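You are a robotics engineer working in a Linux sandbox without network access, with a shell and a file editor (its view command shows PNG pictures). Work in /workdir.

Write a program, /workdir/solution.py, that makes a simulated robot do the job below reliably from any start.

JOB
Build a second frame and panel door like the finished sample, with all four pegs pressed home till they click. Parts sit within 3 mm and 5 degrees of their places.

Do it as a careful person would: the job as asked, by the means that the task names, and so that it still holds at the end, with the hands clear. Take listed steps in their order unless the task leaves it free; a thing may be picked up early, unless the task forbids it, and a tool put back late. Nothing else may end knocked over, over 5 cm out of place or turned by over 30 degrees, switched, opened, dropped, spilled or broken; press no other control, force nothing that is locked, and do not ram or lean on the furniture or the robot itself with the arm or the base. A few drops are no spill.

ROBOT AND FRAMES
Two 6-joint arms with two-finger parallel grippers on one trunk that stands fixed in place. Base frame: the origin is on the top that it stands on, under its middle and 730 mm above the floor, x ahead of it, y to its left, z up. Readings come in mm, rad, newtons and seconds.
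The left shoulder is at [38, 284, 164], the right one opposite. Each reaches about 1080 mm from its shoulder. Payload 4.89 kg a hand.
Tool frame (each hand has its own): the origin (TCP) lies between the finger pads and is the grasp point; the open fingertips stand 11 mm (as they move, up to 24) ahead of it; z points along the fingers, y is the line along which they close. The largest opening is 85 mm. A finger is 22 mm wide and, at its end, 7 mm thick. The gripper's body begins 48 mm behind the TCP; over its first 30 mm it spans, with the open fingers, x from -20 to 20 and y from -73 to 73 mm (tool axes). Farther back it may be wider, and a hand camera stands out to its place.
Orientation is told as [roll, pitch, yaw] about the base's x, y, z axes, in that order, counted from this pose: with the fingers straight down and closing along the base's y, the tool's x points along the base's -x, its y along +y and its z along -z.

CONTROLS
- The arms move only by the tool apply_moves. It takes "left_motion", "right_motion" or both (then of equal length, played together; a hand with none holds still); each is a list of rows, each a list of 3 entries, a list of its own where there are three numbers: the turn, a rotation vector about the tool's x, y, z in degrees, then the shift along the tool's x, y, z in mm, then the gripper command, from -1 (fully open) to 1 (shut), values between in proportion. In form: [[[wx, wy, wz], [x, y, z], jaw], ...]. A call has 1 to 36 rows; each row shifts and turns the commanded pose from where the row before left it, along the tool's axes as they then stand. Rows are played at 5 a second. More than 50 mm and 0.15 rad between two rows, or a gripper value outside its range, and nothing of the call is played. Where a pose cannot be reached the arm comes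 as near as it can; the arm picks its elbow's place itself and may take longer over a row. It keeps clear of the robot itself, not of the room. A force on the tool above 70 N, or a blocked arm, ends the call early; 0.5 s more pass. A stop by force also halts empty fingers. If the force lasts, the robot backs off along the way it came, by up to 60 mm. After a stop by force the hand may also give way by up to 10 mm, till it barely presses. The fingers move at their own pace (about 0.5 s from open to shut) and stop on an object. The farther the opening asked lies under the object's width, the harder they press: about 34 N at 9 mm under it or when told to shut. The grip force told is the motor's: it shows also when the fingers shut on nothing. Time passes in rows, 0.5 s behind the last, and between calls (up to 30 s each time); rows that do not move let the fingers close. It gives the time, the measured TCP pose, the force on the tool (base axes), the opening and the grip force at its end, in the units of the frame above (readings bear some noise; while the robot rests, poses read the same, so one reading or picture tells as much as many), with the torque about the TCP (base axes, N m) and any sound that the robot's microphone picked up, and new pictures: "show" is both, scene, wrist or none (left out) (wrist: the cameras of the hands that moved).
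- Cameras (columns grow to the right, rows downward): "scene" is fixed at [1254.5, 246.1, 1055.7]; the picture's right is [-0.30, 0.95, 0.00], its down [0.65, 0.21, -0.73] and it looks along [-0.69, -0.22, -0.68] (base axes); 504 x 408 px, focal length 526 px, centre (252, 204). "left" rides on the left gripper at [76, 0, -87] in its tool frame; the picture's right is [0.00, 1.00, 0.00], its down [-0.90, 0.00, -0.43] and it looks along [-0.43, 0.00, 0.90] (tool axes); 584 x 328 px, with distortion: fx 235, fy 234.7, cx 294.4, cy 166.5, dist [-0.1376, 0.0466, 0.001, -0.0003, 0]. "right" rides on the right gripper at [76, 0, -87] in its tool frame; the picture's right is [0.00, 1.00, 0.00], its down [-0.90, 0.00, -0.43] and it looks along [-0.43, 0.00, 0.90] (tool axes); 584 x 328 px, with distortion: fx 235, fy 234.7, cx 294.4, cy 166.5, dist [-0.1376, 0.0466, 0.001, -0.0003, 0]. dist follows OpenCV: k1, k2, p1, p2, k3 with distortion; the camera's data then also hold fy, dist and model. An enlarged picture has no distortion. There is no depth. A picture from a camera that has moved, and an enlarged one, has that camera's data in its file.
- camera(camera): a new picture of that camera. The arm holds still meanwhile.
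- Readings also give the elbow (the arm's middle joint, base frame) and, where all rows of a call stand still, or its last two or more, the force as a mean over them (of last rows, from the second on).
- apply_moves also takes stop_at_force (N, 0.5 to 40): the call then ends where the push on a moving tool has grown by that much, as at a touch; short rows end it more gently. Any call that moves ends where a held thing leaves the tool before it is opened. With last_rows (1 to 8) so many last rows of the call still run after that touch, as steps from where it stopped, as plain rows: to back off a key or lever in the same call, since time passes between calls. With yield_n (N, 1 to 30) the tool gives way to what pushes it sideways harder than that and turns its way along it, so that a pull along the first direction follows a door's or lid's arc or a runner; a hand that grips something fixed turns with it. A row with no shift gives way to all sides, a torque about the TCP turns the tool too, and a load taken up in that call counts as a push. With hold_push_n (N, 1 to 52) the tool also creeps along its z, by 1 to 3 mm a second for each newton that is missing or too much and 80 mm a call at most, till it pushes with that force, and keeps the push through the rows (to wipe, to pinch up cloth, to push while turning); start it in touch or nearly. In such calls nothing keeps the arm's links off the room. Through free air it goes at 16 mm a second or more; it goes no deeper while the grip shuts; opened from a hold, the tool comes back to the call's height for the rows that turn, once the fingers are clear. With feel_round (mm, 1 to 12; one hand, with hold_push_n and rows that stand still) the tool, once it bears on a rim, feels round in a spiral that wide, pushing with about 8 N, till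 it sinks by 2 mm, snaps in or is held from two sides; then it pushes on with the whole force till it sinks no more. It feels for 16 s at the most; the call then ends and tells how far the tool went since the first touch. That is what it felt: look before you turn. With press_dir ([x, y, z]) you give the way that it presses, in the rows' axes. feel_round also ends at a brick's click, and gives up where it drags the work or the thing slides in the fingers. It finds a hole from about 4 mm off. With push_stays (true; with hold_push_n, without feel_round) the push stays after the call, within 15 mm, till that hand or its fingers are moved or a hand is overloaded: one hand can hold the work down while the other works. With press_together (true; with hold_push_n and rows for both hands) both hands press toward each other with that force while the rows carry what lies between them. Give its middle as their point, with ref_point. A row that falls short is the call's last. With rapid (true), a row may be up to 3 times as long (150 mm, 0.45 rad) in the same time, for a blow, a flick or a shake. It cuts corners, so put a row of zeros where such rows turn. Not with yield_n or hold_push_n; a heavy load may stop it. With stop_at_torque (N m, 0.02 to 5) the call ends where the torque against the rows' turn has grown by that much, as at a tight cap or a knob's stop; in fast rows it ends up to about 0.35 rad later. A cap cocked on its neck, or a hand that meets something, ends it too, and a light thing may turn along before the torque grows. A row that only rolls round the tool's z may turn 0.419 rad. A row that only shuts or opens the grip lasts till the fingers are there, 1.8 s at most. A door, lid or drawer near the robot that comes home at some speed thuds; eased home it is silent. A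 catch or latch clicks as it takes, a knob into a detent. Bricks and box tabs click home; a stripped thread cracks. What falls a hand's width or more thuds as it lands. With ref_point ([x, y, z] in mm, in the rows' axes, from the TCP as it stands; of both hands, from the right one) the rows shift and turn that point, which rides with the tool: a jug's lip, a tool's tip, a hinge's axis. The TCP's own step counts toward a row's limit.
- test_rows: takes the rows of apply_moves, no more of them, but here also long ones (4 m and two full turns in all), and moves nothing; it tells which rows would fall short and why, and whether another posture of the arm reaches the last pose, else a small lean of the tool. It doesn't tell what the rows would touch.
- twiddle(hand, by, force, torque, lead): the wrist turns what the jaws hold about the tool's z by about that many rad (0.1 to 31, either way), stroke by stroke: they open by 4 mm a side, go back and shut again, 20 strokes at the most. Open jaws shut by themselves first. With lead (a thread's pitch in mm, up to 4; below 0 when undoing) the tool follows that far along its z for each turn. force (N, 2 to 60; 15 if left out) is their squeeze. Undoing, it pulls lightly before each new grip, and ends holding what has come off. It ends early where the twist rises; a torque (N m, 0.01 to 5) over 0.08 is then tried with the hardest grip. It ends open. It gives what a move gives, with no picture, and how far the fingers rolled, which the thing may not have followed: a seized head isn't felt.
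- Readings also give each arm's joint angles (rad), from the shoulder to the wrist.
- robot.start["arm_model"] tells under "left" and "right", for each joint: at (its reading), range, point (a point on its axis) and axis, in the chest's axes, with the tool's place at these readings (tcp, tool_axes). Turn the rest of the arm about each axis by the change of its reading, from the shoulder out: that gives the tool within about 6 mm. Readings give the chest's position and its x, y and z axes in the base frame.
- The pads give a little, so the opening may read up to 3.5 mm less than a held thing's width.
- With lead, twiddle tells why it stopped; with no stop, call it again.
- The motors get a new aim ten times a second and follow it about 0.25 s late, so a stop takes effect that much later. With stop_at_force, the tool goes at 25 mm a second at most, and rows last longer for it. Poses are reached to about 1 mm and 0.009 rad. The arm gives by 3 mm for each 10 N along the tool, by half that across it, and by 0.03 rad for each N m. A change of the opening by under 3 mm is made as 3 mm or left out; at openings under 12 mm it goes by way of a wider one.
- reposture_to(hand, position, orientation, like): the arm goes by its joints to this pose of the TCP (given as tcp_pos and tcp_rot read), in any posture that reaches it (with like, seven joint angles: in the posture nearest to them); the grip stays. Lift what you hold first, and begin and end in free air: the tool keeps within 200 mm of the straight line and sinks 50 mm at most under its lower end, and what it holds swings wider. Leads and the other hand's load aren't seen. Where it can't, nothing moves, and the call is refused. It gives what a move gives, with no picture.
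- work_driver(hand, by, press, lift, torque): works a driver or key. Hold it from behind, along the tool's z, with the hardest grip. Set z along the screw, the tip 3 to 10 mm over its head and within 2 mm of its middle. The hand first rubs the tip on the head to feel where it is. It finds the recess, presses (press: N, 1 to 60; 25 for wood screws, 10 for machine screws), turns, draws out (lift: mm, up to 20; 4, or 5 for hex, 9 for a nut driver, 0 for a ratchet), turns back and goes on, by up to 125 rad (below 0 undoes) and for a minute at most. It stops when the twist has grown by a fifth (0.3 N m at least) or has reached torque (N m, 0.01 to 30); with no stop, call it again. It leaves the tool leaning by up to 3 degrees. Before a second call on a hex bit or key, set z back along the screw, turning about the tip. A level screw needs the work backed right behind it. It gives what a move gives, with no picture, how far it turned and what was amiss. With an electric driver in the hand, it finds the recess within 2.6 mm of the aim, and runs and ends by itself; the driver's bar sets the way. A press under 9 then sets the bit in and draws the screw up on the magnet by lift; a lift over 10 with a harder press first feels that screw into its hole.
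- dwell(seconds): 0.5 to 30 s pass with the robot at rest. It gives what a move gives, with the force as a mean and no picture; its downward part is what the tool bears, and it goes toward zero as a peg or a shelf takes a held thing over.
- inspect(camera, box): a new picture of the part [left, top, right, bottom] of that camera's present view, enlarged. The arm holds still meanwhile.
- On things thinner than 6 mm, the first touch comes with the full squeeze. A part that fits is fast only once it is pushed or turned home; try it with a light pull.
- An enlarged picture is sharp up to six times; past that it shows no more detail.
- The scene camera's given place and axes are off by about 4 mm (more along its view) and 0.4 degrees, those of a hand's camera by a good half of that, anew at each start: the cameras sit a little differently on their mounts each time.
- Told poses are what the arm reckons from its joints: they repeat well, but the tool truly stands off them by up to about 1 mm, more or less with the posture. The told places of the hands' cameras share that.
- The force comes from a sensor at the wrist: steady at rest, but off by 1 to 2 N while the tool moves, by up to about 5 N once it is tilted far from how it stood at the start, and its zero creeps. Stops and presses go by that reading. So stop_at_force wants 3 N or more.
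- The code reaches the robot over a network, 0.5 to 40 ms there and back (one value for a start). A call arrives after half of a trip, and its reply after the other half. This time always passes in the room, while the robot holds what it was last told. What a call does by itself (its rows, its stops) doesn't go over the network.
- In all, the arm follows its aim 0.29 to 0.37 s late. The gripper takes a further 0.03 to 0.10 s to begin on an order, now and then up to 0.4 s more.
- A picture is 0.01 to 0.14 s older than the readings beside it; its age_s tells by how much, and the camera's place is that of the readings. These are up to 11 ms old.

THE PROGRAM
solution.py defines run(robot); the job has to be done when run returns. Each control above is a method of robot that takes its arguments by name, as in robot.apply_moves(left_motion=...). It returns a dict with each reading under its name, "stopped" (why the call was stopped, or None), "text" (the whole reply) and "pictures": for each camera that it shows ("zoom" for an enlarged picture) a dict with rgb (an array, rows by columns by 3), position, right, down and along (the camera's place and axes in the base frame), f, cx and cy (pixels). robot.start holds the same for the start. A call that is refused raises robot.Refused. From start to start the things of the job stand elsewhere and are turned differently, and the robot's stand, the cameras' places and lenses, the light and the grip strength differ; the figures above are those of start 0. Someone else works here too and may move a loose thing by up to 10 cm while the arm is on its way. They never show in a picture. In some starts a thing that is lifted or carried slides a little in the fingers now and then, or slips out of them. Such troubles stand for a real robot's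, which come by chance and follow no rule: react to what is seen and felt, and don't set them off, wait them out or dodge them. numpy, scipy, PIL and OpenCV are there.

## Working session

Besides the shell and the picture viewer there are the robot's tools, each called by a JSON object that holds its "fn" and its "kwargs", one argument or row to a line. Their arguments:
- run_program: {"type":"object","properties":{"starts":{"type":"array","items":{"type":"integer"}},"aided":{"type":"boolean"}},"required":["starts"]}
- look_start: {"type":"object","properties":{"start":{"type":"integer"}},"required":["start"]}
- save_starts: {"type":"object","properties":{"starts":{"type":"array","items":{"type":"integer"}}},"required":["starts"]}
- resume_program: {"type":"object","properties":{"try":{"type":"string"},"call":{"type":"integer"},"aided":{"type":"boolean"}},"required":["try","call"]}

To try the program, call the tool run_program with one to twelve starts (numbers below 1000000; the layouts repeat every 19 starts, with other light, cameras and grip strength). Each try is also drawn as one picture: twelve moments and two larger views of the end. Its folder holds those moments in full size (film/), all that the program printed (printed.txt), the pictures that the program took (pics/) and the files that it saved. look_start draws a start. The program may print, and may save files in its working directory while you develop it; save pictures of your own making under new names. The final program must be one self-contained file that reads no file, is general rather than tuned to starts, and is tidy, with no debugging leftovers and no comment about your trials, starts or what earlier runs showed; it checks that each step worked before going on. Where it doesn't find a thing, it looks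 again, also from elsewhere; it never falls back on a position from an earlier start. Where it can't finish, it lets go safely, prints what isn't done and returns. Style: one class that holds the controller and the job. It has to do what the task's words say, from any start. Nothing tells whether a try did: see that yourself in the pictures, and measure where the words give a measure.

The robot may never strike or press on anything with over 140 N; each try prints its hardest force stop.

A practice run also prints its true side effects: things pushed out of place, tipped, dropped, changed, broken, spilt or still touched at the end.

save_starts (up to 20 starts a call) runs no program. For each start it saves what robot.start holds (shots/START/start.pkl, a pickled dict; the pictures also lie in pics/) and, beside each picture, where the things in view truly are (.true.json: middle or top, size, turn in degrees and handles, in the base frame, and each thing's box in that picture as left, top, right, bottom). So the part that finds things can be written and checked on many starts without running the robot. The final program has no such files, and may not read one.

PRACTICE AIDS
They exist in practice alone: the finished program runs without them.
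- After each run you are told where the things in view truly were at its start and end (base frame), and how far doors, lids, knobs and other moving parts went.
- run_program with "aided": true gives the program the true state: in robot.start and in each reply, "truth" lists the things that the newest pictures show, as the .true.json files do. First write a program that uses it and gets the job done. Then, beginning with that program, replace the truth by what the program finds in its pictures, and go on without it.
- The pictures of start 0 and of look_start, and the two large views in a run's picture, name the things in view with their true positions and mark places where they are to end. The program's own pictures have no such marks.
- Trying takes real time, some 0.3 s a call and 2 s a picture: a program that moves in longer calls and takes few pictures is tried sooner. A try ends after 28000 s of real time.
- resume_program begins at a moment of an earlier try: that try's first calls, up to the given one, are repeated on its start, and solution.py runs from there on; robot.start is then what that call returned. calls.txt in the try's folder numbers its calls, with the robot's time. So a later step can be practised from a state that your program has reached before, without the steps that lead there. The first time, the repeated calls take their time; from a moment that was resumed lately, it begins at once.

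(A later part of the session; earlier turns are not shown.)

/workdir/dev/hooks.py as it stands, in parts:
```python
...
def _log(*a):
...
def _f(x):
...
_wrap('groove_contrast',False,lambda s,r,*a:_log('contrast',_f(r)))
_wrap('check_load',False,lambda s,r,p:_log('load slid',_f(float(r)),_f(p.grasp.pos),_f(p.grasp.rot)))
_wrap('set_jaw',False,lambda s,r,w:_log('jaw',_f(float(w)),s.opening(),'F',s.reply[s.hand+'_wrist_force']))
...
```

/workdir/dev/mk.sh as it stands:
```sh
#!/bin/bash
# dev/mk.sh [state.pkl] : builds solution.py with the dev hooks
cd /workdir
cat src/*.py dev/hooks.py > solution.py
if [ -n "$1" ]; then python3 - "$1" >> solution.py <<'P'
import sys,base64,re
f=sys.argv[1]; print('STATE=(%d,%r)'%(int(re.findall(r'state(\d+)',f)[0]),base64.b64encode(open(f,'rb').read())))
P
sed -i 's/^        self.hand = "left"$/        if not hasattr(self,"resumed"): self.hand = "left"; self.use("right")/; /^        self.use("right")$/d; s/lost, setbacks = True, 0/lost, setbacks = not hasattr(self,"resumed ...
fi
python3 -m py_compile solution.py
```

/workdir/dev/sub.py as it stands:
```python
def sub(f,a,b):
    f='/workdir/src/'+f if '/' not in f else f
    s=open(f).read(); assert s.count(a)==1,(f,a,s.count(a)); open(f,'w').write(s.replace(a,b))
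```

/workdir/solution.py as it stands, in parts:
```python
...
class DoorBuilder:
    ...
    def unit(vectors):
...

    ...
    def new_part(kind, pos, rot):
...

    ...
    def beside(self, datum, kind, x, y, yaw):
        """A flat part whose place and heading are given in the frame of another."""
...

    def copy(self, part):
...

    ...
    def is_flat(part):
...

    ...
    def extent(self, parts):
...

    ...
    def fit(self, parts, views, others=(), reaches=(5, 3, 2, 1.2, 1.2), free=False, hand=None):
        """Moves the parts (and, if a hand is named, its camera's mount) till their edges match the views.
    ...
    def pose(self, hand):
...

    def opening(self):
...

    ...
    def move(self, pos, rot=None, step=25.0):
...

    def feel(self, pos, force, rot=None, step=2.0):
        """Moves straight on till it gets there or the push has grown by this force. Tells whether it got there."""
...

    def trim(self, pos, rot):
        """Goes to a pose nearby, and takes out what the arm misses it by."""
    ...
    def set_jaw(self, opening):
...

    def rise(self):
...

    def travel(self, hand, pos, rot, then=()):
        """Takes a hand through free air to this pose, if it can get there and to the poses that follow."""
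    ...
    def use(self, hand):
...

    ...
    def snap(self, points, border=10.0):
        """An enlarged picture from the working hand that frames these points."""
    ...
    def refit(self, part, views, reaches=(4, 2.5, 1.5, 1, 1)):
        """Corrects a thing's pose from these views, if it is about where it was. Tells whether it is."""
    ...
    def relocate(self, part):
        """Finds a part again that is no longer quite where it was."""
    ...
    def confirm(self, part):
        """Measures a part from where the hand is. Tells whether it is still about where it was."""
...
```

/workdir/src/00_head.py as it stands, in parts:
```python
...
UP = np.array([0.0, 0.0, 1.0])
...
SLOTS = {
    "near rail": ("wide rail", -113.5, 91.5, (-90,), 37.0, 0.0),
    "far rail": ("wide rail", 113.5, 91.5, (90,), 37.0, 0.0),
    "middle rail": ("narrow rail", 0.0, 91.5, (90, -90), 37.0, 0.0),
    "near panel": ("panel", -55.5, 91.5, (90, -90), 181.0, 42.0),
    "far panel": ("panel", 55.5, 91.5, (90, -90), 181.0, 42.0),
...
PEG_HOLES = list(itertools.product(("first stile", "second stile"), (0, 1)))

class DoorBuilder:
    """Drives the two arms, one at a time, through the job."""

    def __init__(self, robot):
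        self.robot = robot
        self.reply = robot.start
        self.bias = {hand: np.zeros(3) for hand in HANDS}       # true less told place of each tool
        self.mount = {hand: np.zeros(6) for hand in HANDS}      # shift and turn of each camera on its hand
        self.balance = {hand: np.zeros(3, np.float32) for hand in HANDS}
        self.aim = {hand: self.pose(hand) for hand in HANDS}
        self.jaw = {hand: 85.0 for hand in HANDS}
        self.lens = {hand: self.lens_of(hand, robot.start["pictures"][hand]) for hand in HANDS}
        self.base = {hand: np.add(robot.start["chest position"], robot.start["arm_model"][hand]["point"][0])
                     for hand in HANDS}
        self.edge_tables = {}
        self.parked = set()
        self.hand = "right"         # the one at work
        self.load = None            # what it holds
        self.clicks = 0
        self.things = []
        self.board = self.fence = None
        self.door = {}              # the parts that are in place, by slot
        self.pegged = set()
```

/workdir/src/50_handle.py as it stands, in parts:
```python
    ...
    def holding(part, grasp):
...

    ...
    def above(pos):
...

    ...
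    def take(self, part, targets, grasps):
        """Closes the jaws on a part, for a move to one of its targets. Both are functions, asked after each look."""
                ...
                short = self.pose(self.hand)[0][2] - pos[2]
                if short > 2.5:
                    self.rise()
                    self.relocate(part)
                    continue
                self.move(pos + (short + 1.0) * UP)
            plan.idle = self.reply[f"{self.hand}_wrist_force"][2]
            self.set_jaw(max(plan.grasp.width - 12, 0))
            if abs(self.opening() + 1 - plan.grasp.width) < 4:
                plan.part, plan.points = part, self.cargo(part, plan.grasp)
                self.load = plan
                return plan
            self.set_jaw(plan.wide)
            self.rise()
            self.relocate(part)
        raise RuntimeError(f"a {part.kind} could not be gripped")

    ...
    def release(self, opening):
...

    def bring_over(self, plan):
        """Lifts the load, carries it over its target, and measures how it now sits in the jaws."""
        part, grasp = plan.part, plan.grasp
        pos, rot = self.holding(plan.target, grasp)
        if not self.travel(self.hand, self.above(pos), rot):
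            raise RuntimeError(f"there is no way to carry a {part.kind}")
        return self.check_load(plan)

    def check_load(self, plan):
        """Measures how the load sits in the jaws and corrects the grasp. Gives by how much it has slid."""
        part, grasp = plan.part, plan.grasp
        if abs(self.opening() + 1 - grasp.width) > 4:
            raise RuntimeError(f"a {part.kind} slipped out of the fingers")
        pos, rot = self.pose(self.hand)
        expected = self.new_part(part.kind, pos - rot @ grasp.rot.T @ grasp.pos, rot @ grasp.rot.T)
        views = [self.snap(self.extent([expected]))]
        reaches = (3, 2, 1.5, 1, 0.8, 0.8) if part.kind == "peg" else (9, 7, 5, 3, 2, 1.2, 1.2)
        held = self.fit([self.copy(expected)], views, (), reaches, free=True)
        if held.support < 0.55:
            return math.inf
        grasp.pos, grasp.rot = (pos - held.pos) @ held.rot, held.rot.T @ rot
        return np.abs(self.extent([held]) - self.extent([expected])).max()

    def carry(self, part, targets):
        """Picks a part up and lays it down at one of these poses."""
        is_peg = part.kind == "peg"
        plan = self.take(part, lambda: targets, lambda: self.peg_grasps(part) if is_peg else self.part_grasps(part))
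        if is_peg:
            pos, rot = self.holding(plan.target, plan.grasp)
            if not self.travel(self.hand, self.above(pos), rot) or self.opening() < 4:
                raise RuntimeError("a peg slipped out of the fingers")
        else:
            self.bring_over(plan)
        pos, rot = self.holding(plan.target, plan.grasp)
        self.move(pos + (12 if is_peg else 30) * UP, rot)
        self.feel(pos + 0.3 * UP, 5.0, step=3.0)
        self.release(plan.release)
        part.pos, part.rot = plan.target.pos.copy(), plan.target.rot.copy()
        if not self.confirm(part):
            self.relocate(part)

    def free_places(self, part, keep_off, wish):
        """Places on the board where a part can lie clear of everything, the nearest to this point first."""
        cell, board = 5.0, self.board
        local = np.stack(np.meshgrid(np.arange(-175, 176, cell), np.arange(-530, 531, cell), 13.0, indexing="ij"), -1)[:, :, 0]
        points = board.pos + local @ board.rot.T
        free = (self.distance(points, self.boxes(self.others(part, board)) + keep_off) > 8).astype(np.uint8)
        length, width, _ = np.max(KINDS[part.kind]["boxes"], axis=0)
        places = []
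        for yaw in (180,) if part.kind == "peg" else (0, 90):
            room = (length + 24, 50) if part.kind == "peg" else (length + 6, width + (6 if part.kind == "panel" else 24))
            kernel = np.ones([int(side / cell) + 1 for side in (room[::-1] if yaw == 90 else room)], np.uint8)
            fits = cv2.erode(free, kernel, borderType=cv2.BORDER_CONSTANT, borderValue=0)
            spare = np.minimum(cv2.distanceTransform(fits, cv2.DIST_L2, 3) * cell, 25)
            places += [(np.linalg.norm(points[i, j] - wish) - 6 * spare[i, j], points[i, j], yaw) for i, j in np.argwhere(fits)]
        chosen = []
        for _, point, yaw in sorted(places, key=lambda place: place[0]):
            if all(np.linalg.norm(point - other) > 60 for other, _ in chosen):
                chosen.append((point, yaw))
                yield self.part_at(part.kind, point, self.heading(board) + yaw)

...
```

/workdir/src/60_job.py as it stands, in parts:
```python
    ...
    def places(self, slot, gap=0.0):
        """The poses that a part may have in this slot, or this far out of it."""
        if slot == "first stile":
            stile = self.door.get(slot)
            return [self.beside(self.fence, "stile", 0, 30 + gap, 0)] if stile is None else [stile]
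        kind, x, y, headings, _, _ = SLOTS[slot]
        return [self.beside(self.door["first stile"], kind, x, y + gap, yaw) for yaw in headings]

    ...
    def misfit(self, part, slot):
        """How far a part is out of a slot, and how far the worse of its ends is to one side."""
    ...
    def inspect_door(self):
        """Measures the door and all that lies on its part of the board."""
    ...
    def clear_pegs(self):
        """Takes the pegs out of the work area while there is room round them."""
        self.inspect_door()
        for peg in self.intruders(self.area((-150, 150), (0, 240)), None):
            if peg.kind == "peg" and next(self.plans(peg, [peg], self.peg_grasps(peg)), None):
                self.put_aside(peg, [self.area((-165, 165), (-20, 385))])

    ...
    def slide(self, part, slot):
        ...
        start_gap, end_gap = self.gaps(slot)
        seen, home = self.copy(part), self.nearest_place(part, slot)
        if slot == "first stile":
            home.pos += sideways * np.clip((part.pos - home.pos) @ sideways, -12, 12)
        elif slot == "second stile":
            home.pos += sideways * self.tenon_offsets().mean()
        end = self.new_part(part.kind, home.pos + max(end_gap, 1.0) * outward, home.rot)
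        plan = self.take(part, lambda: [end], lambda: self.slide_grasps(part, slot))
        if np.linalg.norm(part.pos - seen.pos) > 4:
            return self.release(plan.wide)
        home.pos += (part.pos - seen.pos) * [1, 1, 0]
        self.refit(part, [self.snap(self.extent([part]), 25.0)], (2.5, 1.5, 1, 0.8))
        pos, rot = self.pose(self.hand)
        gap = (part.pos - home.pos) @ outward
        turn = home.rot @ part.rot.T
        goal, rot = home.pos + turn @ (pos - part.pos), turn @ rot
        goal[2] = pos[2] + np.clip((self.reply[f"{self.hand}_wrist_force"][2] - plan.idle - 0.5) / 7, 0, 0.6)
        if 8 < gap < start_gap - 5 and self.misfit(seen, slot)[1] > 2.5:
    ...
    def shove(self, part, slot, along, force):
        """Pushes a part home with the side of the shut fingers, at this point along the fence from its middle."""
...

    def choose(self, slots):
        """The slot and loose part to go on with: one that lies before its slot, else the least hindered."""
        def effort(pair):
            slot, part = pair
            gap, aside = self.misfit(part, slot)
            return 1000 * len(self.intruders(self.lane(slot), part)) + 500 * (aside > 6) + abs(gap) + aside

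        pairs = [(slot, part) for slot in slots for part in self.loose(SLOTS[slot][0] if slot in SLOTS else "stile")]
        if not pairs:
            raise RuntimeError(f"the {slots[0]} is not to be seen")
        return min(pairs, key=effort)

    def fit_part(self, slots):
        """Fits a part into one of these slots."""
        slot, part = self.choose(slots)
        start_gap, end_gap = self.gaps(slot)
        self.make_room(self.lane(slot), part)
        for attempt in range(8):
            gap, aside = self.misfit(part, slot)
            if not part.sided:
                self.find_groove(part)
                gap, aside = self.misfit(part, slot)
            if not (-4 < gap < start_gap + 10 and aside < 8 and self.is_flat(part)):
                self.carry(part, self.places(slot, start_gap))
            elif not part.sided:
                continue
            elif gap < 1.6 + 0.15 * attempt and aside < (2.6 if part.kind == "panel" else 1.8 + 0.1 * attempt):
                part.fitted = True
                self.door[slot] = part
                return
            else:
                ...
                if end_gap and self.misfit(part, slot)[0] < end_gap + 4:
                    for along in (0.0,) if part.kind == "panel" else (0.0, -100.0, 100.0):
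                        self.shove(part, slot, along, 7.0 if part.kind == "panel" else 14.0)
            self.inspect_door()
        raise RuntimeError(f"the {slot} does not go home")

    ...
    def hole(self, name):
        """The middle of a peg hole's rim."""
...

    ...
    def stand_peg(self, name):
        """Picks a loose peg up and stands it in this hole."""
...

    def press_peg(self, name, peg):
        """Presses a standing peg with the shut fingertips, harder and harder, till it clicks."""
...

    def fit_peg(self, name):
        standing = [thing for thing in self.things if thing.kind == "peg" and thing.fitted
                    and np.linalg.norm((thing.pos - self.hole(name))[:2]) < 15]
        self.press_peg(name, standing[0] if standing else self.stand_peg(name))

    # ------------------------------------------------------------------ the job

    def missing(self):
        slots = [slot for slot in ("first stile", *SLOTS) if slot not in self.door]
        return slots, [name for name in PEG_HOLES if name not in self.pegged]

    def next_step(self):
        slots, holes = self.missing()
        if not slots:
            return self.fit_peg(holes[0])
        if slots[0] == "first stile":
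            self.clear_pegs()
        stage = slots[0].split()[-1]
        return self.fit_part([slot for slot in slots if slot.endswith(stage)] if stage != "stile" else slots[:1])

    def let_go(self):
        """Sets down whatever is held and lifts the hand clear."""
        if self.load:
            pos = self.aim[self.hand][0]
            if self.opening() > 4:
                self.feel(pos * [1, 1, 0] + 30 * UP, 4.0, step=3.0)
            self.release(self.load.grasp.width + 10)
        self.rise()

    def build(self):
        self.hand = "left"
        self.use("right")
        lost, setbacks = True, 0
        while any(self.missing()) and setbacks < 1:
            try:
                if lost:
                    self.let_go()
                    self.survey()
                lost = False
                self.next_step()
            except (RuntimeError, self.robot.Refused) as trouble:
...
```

```bash
cd /workdir && python3 - <<'E'
import sys; sys.path.insert(0,'dev')
from sub import sub
s=open('src/50_handle.py').read()
a=s.index('    def bring_over'); b=s.index('    def free_places')
s=s[:a]+'''    def bring_over(self, plan, target):
        """Lifts the load and carries it over a target."""
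        pos, rot = self.holding(target, plan.grasp)
        if not self.travel(self.hand, self.above(pos), rot):
            raise RuntimeError(f"there is no way to carry a {plan.part.kind}")
        if not self.grips(plan):
            self.load = None
            raise RuntimeError(f"a {plan.part.kind} slipped out of the fingers")

    def grips(self, plan):
        return abs(self.opening() + 1 - plan.grasp.width) < 4

    def check_load(self, plan):
        """Measures how the load sits in the jaws and corrects the grasp. Gives by how much it has slid."""
        part, grasp = plan.part, plan.grasp
        pos, rot = self.pose(self.hand)
        expected = self.new_part(part.kind, pos - rot @ grasp.rot.T @ grasp.pos, rot @ grasp.rot.T)
        view = self.snap(self.extent([expected]))
        reaches = (3, 2, 1.5, 1, 0.8, 0.8) if part.kind == "peg" else (9, 7, 5, 3, 2, 1.2, 1.2)
        held = self.fit([self.copy(expected)], [view], (), reaches, free=True)
        if held.support < 0.55:
            return math.inf
        if part.kind == "peg":
            # One picture tells little of so small a thing's depth and tilt, so only its tip is followed.
            eye, tip = ((point - expected.pos) @ expected.rot for point in (view.eye, held.pos + 16 * held.rot[:, 0]))
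            shift = eye + (tip - eye) * eye[2] / (eye[2] - tip[2]) - [16, 0, 0]
            held = self.new_part("peg", expected.pos + expected.rot @ shift, expected.rot)
        grasp.pos, grasp.rot = (pos - held.pos) @ held.rot, held.rot.T @ rot
        return np.abs(self.extent([held]) - self.extent([expected])).max()

    def set_down(self, plan, target):
        """Lowers the load onto a target till it bears there, and lets it go."""
        pos, rot = self.holding(target, plan.grasp)
        self.move(pos + 30 * UP, rot)
        self.feel(pos + 0.3 * UP, 5.0, step=3.0)
        self.release(plan.release)
        plan.part.pos, plan.part.rot = target.pos.copy(), target.rot.copy()

    def carry(self, part, targets):
        """Picks a part up and lays it down at one of these poses."""
        grasps = self.peg_grasps if part.kind == "peg" else self.part_grasps
        plan = self.take(part, lambda: targets, lambda: grasps(part))
        self.bring_over(plan, plan.target)
        if part.kind != "peg":
            self.check_load(plan)
        self.set_down(plan, plan.target)
        if not self.confirm(part):
            self.relocate(part)

'''+s[b:]
open('src/50_handle.py','w').write(s)
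sub('50_handle.py','''            if abs(self.opening() + 1 - plan.grasp.width) < 4:
                plan.part''','''            if self.grips(plan):
                plan.part''')
s=open('src/60_job.py').read()
a=s.index('        self.bring_over(plan)\n        spin'); b=s.index('    def press_peg')
s=s[:a]+'''        pos, rot = self.pose(self.hand)
        plan.grasp.pos, plan.grasp.rot = (pos - peg.pos) @ peg.rot * [1, 0, 1], peg.rot.T @ rot
        self.bring_over(plan, plan.target)

        def hovering(height):
            return self.holding(self.new_part("peg", self.hole(name) + (16.5 + height) * UP, plan.target.rot), plan.grasp)

        self.move(*hovering(9.0))
        if self.check_load(plan) > 3.5:
            raise RuntimeError("a peg has slid in the fingers")
        self.refit(self.door[name[0]], [self.snap(self.hole(name)[None], 35.0)], (3, 2, 1.5, 1, 0.8))
        pos, rot = hovering(2.0)
        ways = np.array([self.unit(rot[:, 0] * [1, 1, 0]), rot[:, 1]])
        for shift in np.array(HOLE_SEARCH) @ ways:
            self.trim(pos + shift, rot)
            self.feel(pos + shift - 12 * UP, 4.0, step=1.0)
            if 4.5 < pos[2] - self.pose(self.hand)[0][2] < 10:
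                self.feel(pos + shift - 12 * UP, 7.0, step=1.0)
            depth = pos[2] - 2 - self.pose(self.hand)[0][2]
            if depth > 6:
                break
            self.move(self.aim[self.hand][0] + (depth + 2) * UP)
        else:
            raise RuntimeError("a peg does not find its hole")
        peg.pos, peg.rot, peg.fitted = self.hole(name) + (16.5 - depth) * UP, plan.target.rot, True
        self.load = None
        self.set_jaw(plan.release)
        self.move(self.aim[self.hand][0] - 22 * rot[:, 2])
        self.rise()
        return peg

'''+s[b:]
a=s.index('    def fit_peg'); 
s=s[:a]+'''    def fit_peg(self, name):
        """Closes the frame's joints if they have opened, then stands a peg in this hole and presses it."""
        if self.misfit(self.door["second stile"], "second stile")[0] > 0.9:
            self.push_home(self.door["second stile"], "second stile")
        standing = [thing for thing in self.things if thing.kind == "peg" and thing.fitted
                    and np.linalg.norm((thing.pos - self.hole(name))[:2]) < 25]
        self.press_peg(name, standing[0] if standing else self.stand_peg(name))

    # ------------------------------------------------------------------ the job

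    def missing(self):
        slots = [slot for slot in ("first stile", *SLOTS) if slot not in self.door]
        return slots, [name for name in PEG_HOLES if name not in self.pegged]

    def review(self):
        """Takes the parts that have left their slots off the list of those in place."""
        for slot, part in list(self.door.items()):
            if "first stile" not in self.door or not self.is_flat(part) or max(self.misfit(part, slot)) > 7:
                part.fitted = False
                del self.door[slot]

    def next_step(self):
        if not self.door or not self.missing()[0]:
            self.inspect_door()
        self.review()
        slots, holes = self.missing()
        if not slots:
            return self.fit_peg(holes[0])
        if slots[0] == "first stile":
            self.clear_pegs()
        stage = slots[0].split()[-1]
        return self.fit_part([slot for slot in slots if slot.endswith(stage)] if stage != "stile" else slots[:1])

    def let_go(self):
        """Puts back whatever is held and lifts the hand clear."""
        plan = self.load
        if plan and self.grips(plan):
            plan.release, origin = plan.wide, self.copy(plan.part)
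            self.bring_over(plan, origin)
            self.set_down(plan, origin)
        elif self.opening() > self.jaw[self.hand] + 2:
            self.set_jaw(self.opening() + 8)
        self.load = None
        self.rise()

    def attempt(self, *steps):
        """Runs these steps till one goes wrong. Tells whether none did."""
        try:
            for step in steps:
                step()
        except (RuntimeError, self.robot.Refused) as trouble:
            print(f"Setback: {trouble}")
            return False
        return True

    def build(self):
        self.hand = "left"
        self.use("right")
        lost, setbacks = True, 0
        while any(self.missing()) and setbacks < 4:
            lost = not self.attempt(*[self.let_go, self.survey] * lost, self.next_step)
            setbacks += lost
        self.attempt(self.let_go, self.park)
        slots, holes = self.missing()
        if slots or holes:
            print(f"Not done: {', '.join(slots + [f'{len(holes)} of the pegs'])}")


def run(robot):
    DoorBuilder(robot).build()
'''
open('src/60_job.py','w').write(s)
sub('00_head.py','''

class DoorBuilder''','''HOLE_SEARCH = [(0.7, 0), (2.4, 0), (-1, 0), (1.5, 1.4), (1.5, -1.4), (-0.2, 1.4), (-0.2, -1.4), (4, 0), (-2.7, 0)]


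class DoorBuilder''')
sub('60_job.py','''            stile = self.door.get(slot)
            return [self.beside(self.fence, "stile", 0, 30 + gap, 0)] if stile is None else [stile]
''','''            return [self.beside(self.fence, "stile", 0, 30 + gap, 0)]
''')
sub('60_job.py','''        self.inspect_door()
        for peg in self.intruders''','''        for peg in self.intruders''')
sub('60_job.py','''                    for along in (0.0,) if part.kind == "panel" else (0.0, -100.0, 100.0):
                        self.shove(part, slot, along, 7.0 if part.kind == "panel" else 14.0)
''','''                    self.push_home(part, slot)
''')
sub('60_job.py','''    def choose(''','''    def push_home(self, part, slot):
        for along, force in [(0.0, 7.0)] if part.kind == "panel" else [(0.0, 14.0), (-90.0, 10.0), (90.0, 10.0)]:
            self.shove(part, slot, along, force)

    def choose(''')
sub('60_job.py','''        if np.linalg.norm(part.pos - seen.pos) > 4:
''','''        self.load = None
        if np.linalg.norm(part.pos - seen.pos) > 4:
''')
sub('/workdir/dev/hooks.py',"""_log('load slid',_f(float(r)),_f(p.grasp.pos),_f(p.grasp.rot))""","""_log('load slid',_f(float(r)),*([_f(p.grasp.pos),_f(p.grasp.rot)] if r>3 else []))""")
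E
dev/mk.sh; grep -n "lost, setbacks" solution.py | head
```

```text
1653:        lost, setbacks = True, 0
```

{"fn": "run_program", "kwargs": {
  "starts": [13,0,1,2],
  "aided": true
}}

```text
start 13: the program ran to its end; ended at 576 s after 382 calls; force stops 0; side effects: none; picture: runs/021_start13/film.png
truly, at the start (base frame, mm): door stile middle [348.0, 498.0, 22.0], turned -90.0 degrees; narrow door rail middle [402.0, -172.0, 22.0], turned 90.0 degrees; wide door rail middle [480.0, -172.0, 22.0], turned 90.0 degrees; wide door rail middle [324.0, -172.0, 22.0], turned -90.0 degrees; raised panel middle [412.0, 368.0, 22.0], turned 90.0 degrees; raised panel middle [215.0, 308.0, 22.0], turned 63.0 degrees; door stile middle [348.0, -18.0, 22.0], turned 90.0 degrees; turned knob middle [225.0, 662.0, 193.0], turned 90.0 degrees; split spindle middle [236.0, 585.0, 82.0], turned 90.0 degrees; panel door parts board middle [360.0, 0.0, 8.0], turned 90.0 degrees; split spindle middle [184.0, 585.0, 82.0], turned -170.0 degrees; spindle block middle [210.0, 585.0, 11.0], turned 90.0 degrees; spindle middle [225.0, 710.0, 96.0], turned 90.0 degrees
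truly, at the end (base frame, mm): door stile middle [349.0, 165.0, 22.0], turned -90.0 degrees; narrow door rail middle [349.0, 73.0, 22.0], turned 90.0 degrees; wide door rail middle [463.0, 73.0, 22.0], turned 90.0 degrees; wide door rail middle [236.0, 73.0, 22.0], turned -90.0 degrees; raised panel middle [405.0, 73.0, 22.0], turned 90.0 degrees; raised panel middle [294.0, 74.0, 22.0], turned 90.0 degrees; dark peg middle [330.0, 368.0, 15.0], turned -98.0 degrees; dark peg middle [197.0, -148.0, 15.0], turned -100.0 degrees; dark peg middle [267.0, -163.0, 15.0], turned -115.0 degrees; dark peg middle [308.0, 419.0, 15.0], turned -102.0 degrees; door stile middle [349.0, -18.0, 22.0], turned 90.0 degrees; panel door parts board middle [360.0, 0.0, 8.0], turned 90.0 degrees; peg block middle [232.0, -172.0, 20.0], turned 90.0 degrees
Setback: a wide rail is not where it was seen
Setback: there is no way to the resting place
Setback: there is no way to the resting place
Setback: there is no way to the resting place
Setback: there is no way to the resting place
Not done: second stile, 4 of the pegs
real 580 s, calls 382, pics 95

start 0: the program ran to its end; ended at 1055 s after 721 calls; force stops 0; side effects: none; picture: runs/021_start0/film.png
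truly, at the start (base frame, mm): door stile middle [348.0, 398.0, 22.0], turned -90.0 degrees; narrow door rail middle [402.0, -272.0, 22.0], turned 90.0 degrees; wide door rail middle [480.0, -272.0, 22.0], turned 90.0 degrees; wide door rail middle [324.0, -272.0, 22.0], turned -90.0 degrees; raised panel middle [469.0, 245.0, 22.0], turned -170.0 degrees; raised panel middle [214.0, 258.0, 22.0], turned 47.0 degrees; dark peg middle [224.0, -147.0, 18.0], turned -147.0 degrees; dark peg middle [260.0, -118.0, 15.0], turned -110.0 degrees; dark peg middle [261.0, -58.0, 15.0], turned 119.0 degrees; door stile middle [455.0, 51.0, 22.0], turned -40.0 degrees; panel door parts board middle [360.0, -100.0, 8.0], turned 90.0 degrees; peg block middle [232.0, -272.0, 20.0], turned 90.0 degrees; split spindle middle [236.0, 485.0, 82.0], turned 90.0 degrees
truly, at the end (base frame, mm): door stile middle [363.0, -118.0, 22.0], turned 90.0 degrees; narrow door rail middle [363.0, -27.0, 22.0], turned 90.0 degrees; wide door rail middle [477.0, -27.0, 22.0], turned 90.0 degrees; wide door rail middle [250.0, -27.0, 22.0], turned -90.0 degrees; raised panel middle [418.0, -27.0, 22.0], turned -90.0 degrees; raised panel middle [307.0, -27.0, 22.0], turned 90.0 degrees; dark peg middle [250.0, 57.0, 30.0], turned 46.0 degrees; door stile middle [363.0, 65.0, 22.0], turned -90.0 degrees
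Setback: a move was stopped: stopped in row 4 (left hand): the held thing left the tool; the commanded pose is now the measured one
Setback: a move was stopped: stopped in row 5 (right hand): the held thing left the tool; the commanded pose is now the measured one
Setback: the arm fell short
real 1077 s, calls 721, pics 176

start 1: the program ran to its end; ended at 371 s after 226 calls; force stops 0; side effects: none; picture: runs/021_start1/film.png
truly, at the start (base frame, mm): door stile middle [348.0, 498.0, 22.0], turned -90.0 degrees; narrow door rail middle [402.0, -172.0, 22.0], turned 90.0 degrees; wide door rail middle [480.0, -172.0, 22.0], turned 90.0 degrees; wide door rail middle [324.0, -172.0, 22.0], turned -90.0 degrees; raised panel middle [461.0, 362.0, 22.0], turned -20.0 degrees; raised panel middle [234.0, 283.0, 22.0], turned -27.0 degrees; dark peg middle [190.0, -298.0, 15.0], turned 171.0 degrees; door stile middle [341.0, 121.0, 22.0], turned 114.0 degrees; panel door parts board middle [360.0, 0.0, 8.0], turned 90.0 degrees; peg block middle [232.0, -172.0, 20.0], turned 90.0 degrees
truly, at the end (base frame, mm): door stile middle [362.0, -18.0, 22.0], turned 90.0 degrees; narrow door rail middle [362.0, 73.0, 22.0], turned 90.0 degrees; wide door rail middle [480.0, -172.0, 22.0], turned 90.0 degrees; wide door rail middle [475.0, 73.0, 22.0], turned 90.0 degrees; raised panel middle [461.0, 362.0, 22.0], turned -20.0 degrees; raised panel middle [236.0, 286.0, 22.0], turned -24.0 degrees; dark peg middle [195.0, -268.0, 15.0], turned 87.0 degrees; dark peg middle [190.0, -298.0, 15.0], turned 171.0 degrees; dark peg middle [239.0, -258.0, 15.0], turned -121.0 degrees; door stile middle [344.0, 486.0, 22.0], turned -90.0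 degrees
Setback: no part shows clearly
Setback: no part shows clearly
Setback: no part shows clearly
Setback: a move was stopped: stopped in row 5 (right hand): the held thing left the tool; the commanded pose is now the measured one
Not done: near rail, near panel, far panel, second stile, 4 of the pegs
real 406 s, calls 226, pics 72

start 2: the program ran to its end; ended at 992 s after 699 calls; force stops 0; side effects: none; picture: runs/021_start2/film.png
truly, at the start (base frame, mm): door stile middle [295.0, 488.0, 22.0], turned 0.0 degrees; narrow door rail middle [402.0, -172.0, 22.0], turned 90.0 degrees; wide door rail middle [480.0, -172.0, 22.0], turned 90.0 degrees; wide door rail middle [324.0, -172.0, 22.0], turned -90.0 degrees; raised panel middle [482.0, 241.0, 22.0], turned 133.0 degrees; raised panel middle [195.0, 243.0, 22.0], turned 96.0 degrees; door stile middle [348.0, -18.0, 22.0], turned 90.0 degrees; finished sample door middle [348.0, -408.0, 29.0], turned 90.0 degrees; panel door parts board middle [360.0, 0.0, 8.0], turned 90.0 degrees; peg block middle [232.0, -172.0, 20.0], turned 90.0 degrees
truly, at the end (base frame, mm): door stile middle [349.0, 165.0, 22.0], turned -90.0 degrees; narrow door rail middle [349.0, 74.0, 22.0], turned 90.0 degrees; wide door rail middle [463.0, 74.0, 22.0], turned 90.0 degrees; wide door rail middle [236.0, 73.0, 22.0], turned -90.0 degrees; raised panel middle [404.0, 74.0, 22.0], turned 90.0 degrees; raised panel middle [293.0, 74.0, 22.0], turned 90.0 degrees; dark peg middle [235.0, -10.0, 30.0], turned 137.0 degrees; dark peg middle [463.0, -10.0, 30.0], turned -135.0 degrees; dark peg middle [275.0, -240.0, 15.0], turned -145.0 degrees; dark peg middle [202.0, -231.0, 15.0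], turned 146.0 degrees; door stile middle [349.0, -18.0, 22.0], turned 90.0 degrees
Setback: a move was stopped: stopped in row 11 (right hand): the held thing left the tool; the commanded pose is now the measured one
Setback: a move was stopped: stopped in row 5 (left hand): the held thing left the tool; the commanded pose is now the measured one
Setback: the arm fell short
Setback: the arm fell short
Not done: 3 of the pegs
real 1020 s, calls 699, pics 156
```

```bash
cd /workdir && ls && wc -l src/*.py && cat src/00_head.py src/10_geom.py
```

```text
__pycache__
dev
pics
runs
shots
solution.py
src
start0
   89 src/00_head.py
  114 src/10_geom.py
  400 src/20_vision.py
  238 src/30_arm.py
  195 src/40_scene.py
  264 src/50_handle.py
  364 src/60_job.py
 1664 total
"""Builds a frame and panel door from loose parts, against the fence of the parts board.

One stile goes to the fence, three rails and two panels slide into it, the other stile closes the
frame, and four pegs are stood in the holes and pressed till they click. Things are found by
matching their edges in the pictures of the hand cameras.

Lengths are in mm, angles in degrees and forces in N, in the robot's base frame.
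A part's own frame has x along its length, y across it (a single groove faces +y) and z up.
A peg's x runs from its head to its tip. A step that goes wrong raises RuntimeError.
"""
import itertools
import math
from types import SimpleNamespace

import cv2
import numpy as np
from scipy.spatial.transform import Rotation

HANDS = ("left", "right")
SIDE = {"left": 1, "right": -1}
UP = np.array([0.0, 0.0, 1.0])
FINGERS_DOWN = np.diag([-1.0, 1.0, -1.0])

BOARD_TOP = 11.0
PART_MID = 22.0
PART_TOP = 33.0
CLEAR_HEIGHT = 95.0     # a TCP this high passes over everything on the board, also with a load
ELBOW_LIMIT = -120.0    # the elbows stay ahead of this x, off the window behind the robot
TABLE = (np.array([350.0, 0.0]), (290, 760))    # middle and reach of the area that is searched

# Each kind is a union of boxes about its middle (the jaws take the first), with holes (x, y, z of
# the rim), its colour, and the height of its middle when it lies on the board.
KINDS = {
    "stile": dict(boxes=[(272, 45, 22)], holes=[(-113.5, 8.5, 11), (113.5, 8.5, 11)], tint="pine", mid=PART_MID),
    "wide rail": dict(boxes=[(138, 45, 22), (194, 27, 6)], holes=[(-83, 0, 3), (83, 0, 3)], tint="pine", mid=PART_MID),
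    "narrow rail": dict(boxes=[(138, 40, 22), (194, 22, 6)], holes=[], tint="pine", mid=PART_MID),
    "panel": dict(boxes=[(117, 50, 22), (152, 85, 6)], holes=[], tint="red", mid=PART_MID),
    "peg": dict(boxes=[(33, 10, 10)], holes=[], tint="dark", mid=15.4),
    "sample": dict(boxes=[(272, 228, 22)], holes=[], tint="pine", mid=PART_MID),
    "block": dict(boxes=[(150, 36, 18)], holes=[(x, 0, 9) for x in (-54, -18, 18, 54)], tint="white", mid=20.0),
    "fence": dict(boxes=[(262, 15, 5)], holes=[], tint="white", mid=13.5),
    "board": dict(boxes=[(350, 1060, 11)], holes=[], tint="blue", mid=5.5),
}
WOODEN = ("stile", "wide rail", "narrow rail", "panel")
OVER_TENONS = 4.4       # fingertips this far over a part's middle plane pass over tenons and tongues
GRIP_DEPTH = {"stile": -3.5, "wide rail": -6.0, "narrow rail": -6.0, "panel": OVER_TENONS}
HOLE_RADIUS = 4.3
PEG_PROFILE = [(-16.5, 4.0), (-14.8, 5.0), (-4.5, 5.0), (-4.49, 4.0), (13.3, 4.0), (16.5, 2.4)]  # x, radius
FENCE_OFFSET = -48.0    # of the fence from the board's middle, along the board's y

# The door in the first stile's frame: kind, x, y, the headings that fit, how far out a part is laid
# down, and how far out it still is when the jaws let go and the fingertips push it on.
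SLOTS = {
    "near rail": ("wide rail", -113.5, 91.5, (-90,), 37.0, 0.0),
    "far rail": ("wide rail", 113.5, 91.5, (90,), 37.0, 0.0),
    "middle rail": ("narrow rail", 0.0, 91.5, (90, -90), 37.0, 0.0),
    "near panel": ("panel", -55.5, 91.5, (90, -90), 181.0, 42.0),
    "far panel": ("panel", 55.5, 91.5, (90, -90), 181.0, 42.0),
    "second stile": ("stile", 0.0, 183.0, (180,), 42.0, 15.0),
}
RAILS = ("near rail", "middle rail", "far rail")
PEG_HOLES = list(itertools.product(("first stile", "second stile"), (0, 1)))
HOLE_SEARCH = [(0.7, 0), (2.4, 0), (-1, 0), (1.5, 1.4), (1.5, -1.4), (-0.2, 1.4), (-0.2, -1.4), (4, 0), (-2.7, 0)]


class DoorBuilder:
    """Drives the two arms, one at a time, through the job."""

    def __init__(self, robot):
        self.robot = robot
        self.reply = robot.start
        self.bias = {hand: np.zeros(3) for hand in HANDS}       # true less told place of each tool
        self.mount = {hand: np.zeros(6) for hand in HANDS}      # shift and turn of each camera on its hand
        self.balance = {hand: np.zeros(3, np.float32) for hand in HANDS}
        self.aim = {hand: self.pose(hand) for hand in HANDS}
        self.jaw = {hand: 85.0 for hand in HANDS}
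        self.lens = {hand: self.lens_of(hand, robot.start["pictures"][hand]) for hand in HANDS}
        self.base = {hand: np.add(robot.start["chest position"], robot.start["arm_model"][hand]["point"][0])
                     for hand in HANDS}
        self.edge_tables = {}
        self.parked = set()
        self.hand = "right"         # the one at work
        self.load = None            # what it holds
        self.clicks = 0
        self.things = []
        self.board = self.fence = None
        self.door = {}              # the parts that are in place, by slot
        self.pegged = set()

    # ------------------------------------------------------------------ geometry

    @staticmethod
    def turned(yaw, pitch=0.0):
        """The rotation by pitch about y, then by yaw about z."""
        cy, sy = math.cos(math.radians(yaw)), math.sin(math.radians(yaw))
        cp, sp = math.cos(math.radians(pitch)), math.sin(math.radians(pitch))
        return np.array([[cy * cp, -sy, cy * sp], [sy * cp, cy, sy * sp], [-sp, 0.0, cp]])

    @staticmethod
    def wrap(angle, period=360.0):
        return (angle + period / 2) % period - period / 2

    @staticmethod
    def unit(vectors):
        return vectors / np.maximum(np.linalg.norm(vectors, axis=-1, keepdims=True), 1e-9)

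    @staticmethod
    def angle_between(first, second):
        """The angle of the turn from one rotation to another."""
        return math.degrees(math.acos(min(1.0, max(-1.0, (np.sum(first * second) - 1) / 2))))

    @staticmethod
    def heading(part):
        return math.degrees(math.atan2(part.rot[1, 0], part.rot[0, 0]))

    @staticmethod
    def slope(part):
        """By how much a part's x points downward."""
        return -math.degrees(math.asin(min(1.0, max(-1.0, part.rot[2, 0]))))

    @staticmethod
    def peg_height(slope):
        """How high a peg's middle is over the surface that it rests on at this slope."""
        stations, radii = np.array(PEG_PROFILE).T
        return np.max(stations * math.sin(math.radians(slope)) + radii * math.cos(math.radians(slope)))

    @staticmethod
    def new_part(kind, pos, rot):
        return SimpleNamespace(kind=kind, pos=np.array(pos, float), rot=rot.copy(), support=0.0,
                               fitted=False, sided=kind != "wide rail")

    def part_at(self, kind, xy, yaw):
        """A part of this kind lying flat on the board."""
        return self.new_part(kind, [xy[0], xy[1], KINDS[kind]["mid"]], self.turned(yaw))

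    def beside(self, datum, kind, x, y, yaw):
        """A flat part whose place and heading are given in the frame of another."""
        return self.part_at(kind, datum.pos + datum.rot @ [x, y, 0], self.heading(datum) + yaw)

    def copy(self, part):
        return self.new_part(part.kind, part.pos, part.rot)

    @staticmethod
    def is_flat(part):
        return part.rot[2, 2] > 0.9998 and abs(part.pos[2] - KINDS[part.kind]["mid"]) < 2

    @staticmethod
    def boxes(parts):
        """(middle, axes, half sizes) of every box of these parts."""
        return [(p.pos, p.rot, np.array(size) / 2) for p in parts for size in KINDS[p.kind]["boxes"]]

    @staticmethod
    def corners(box):
        middle, rot, half = box
        return middle + (np.array(list(itertools.product((-1, 1), repeat=3))) * half) @ rot.T

    def extent(self, parts):
        return np.vstack([self.corners(box) for box in self.boxes(parts)])

    def footprint(self, part):
        """Points that cover a part's middle plane."""
        grids = [np.stack(np.meshgrid(np.linspace(-length / 2, length / 2, length // 8 + 2),
                                      np.linspace(-width / 2, width / 2, width // 8 + 2), 0.0), -1).reshape(-1, 3)
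                 for length, width, _ in KINDS[part.kind]["boxes"]]
        return part.pos + np.vstack(grids) @ part.rot.T

    @staticmethod
    def distance(points, boxes):
        """How far each point is from the nearest box; below zero inside one."""
        nearest = np.full(points.shape[:-1], 1e3)
        for middle, rot, half in boxes:
            beyond = np.abs((points - middle) @ rot) - half
            gap = np.linalg.norm(np.maximum(beyond, 0), axis=-1) + np.minimum(beyond.max(-1), 0)
            nearest = np.minimum(nearest, gap)
        return nearest

    @staticmethod
    def hidden(points, eye, boxes):
        """Which points a box hides from the eye."""
        covered = np.zeros(len(points), bool)
        for middle, rot, half in boxes:
            start = (eye - middle) @ rot
            ray = (points - eye) @ rot
            ray[np.abs(ray) < 1e-9] = 1e-9
            a, b = (-half - start) / ray, (half - start) / ray
            enter, leave = np.minimum(a, b).max(1), np.maximum(a, b).min(1)
            covered |= (enter < leave) & (enter < 1) & (leave > 0)
        return covered

    @staticmethod
    def fingertip(opening):
        """How far the fingertips stand ahead of the TCP at this opening."""
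        return math.sqrt(57.15 ** 2 - (opening / 2 - 5.2) ** 2) - 33.0

    def gripper_boxes(self, pos, rot, opening):
        """The pads, the links behind them and the gripper's body, for a hand at this pose."""
        tip, inner = self.fingertip(opening), opening / 2
        spans = [((-20, -40, -78), (20, 40, -48))]
        for side in (-1, 1):
            spans += [((-11, side * inner, tip - 38), (11, side * (inner + 7.5), tip)),
                      ((-13, side * inner, tip - 45), (13, side * (inner + 14), tip - 27)),
                      ((-19, side * max(inner - 6, min(inner, 8)), -60), (19, side * (inner + 31), tip - 40))]
        return [(pos + rot @ np.add(a, b) / 2, rot, np.abs(np.subtract(a, b)) / 2) for a, b in spans]
```

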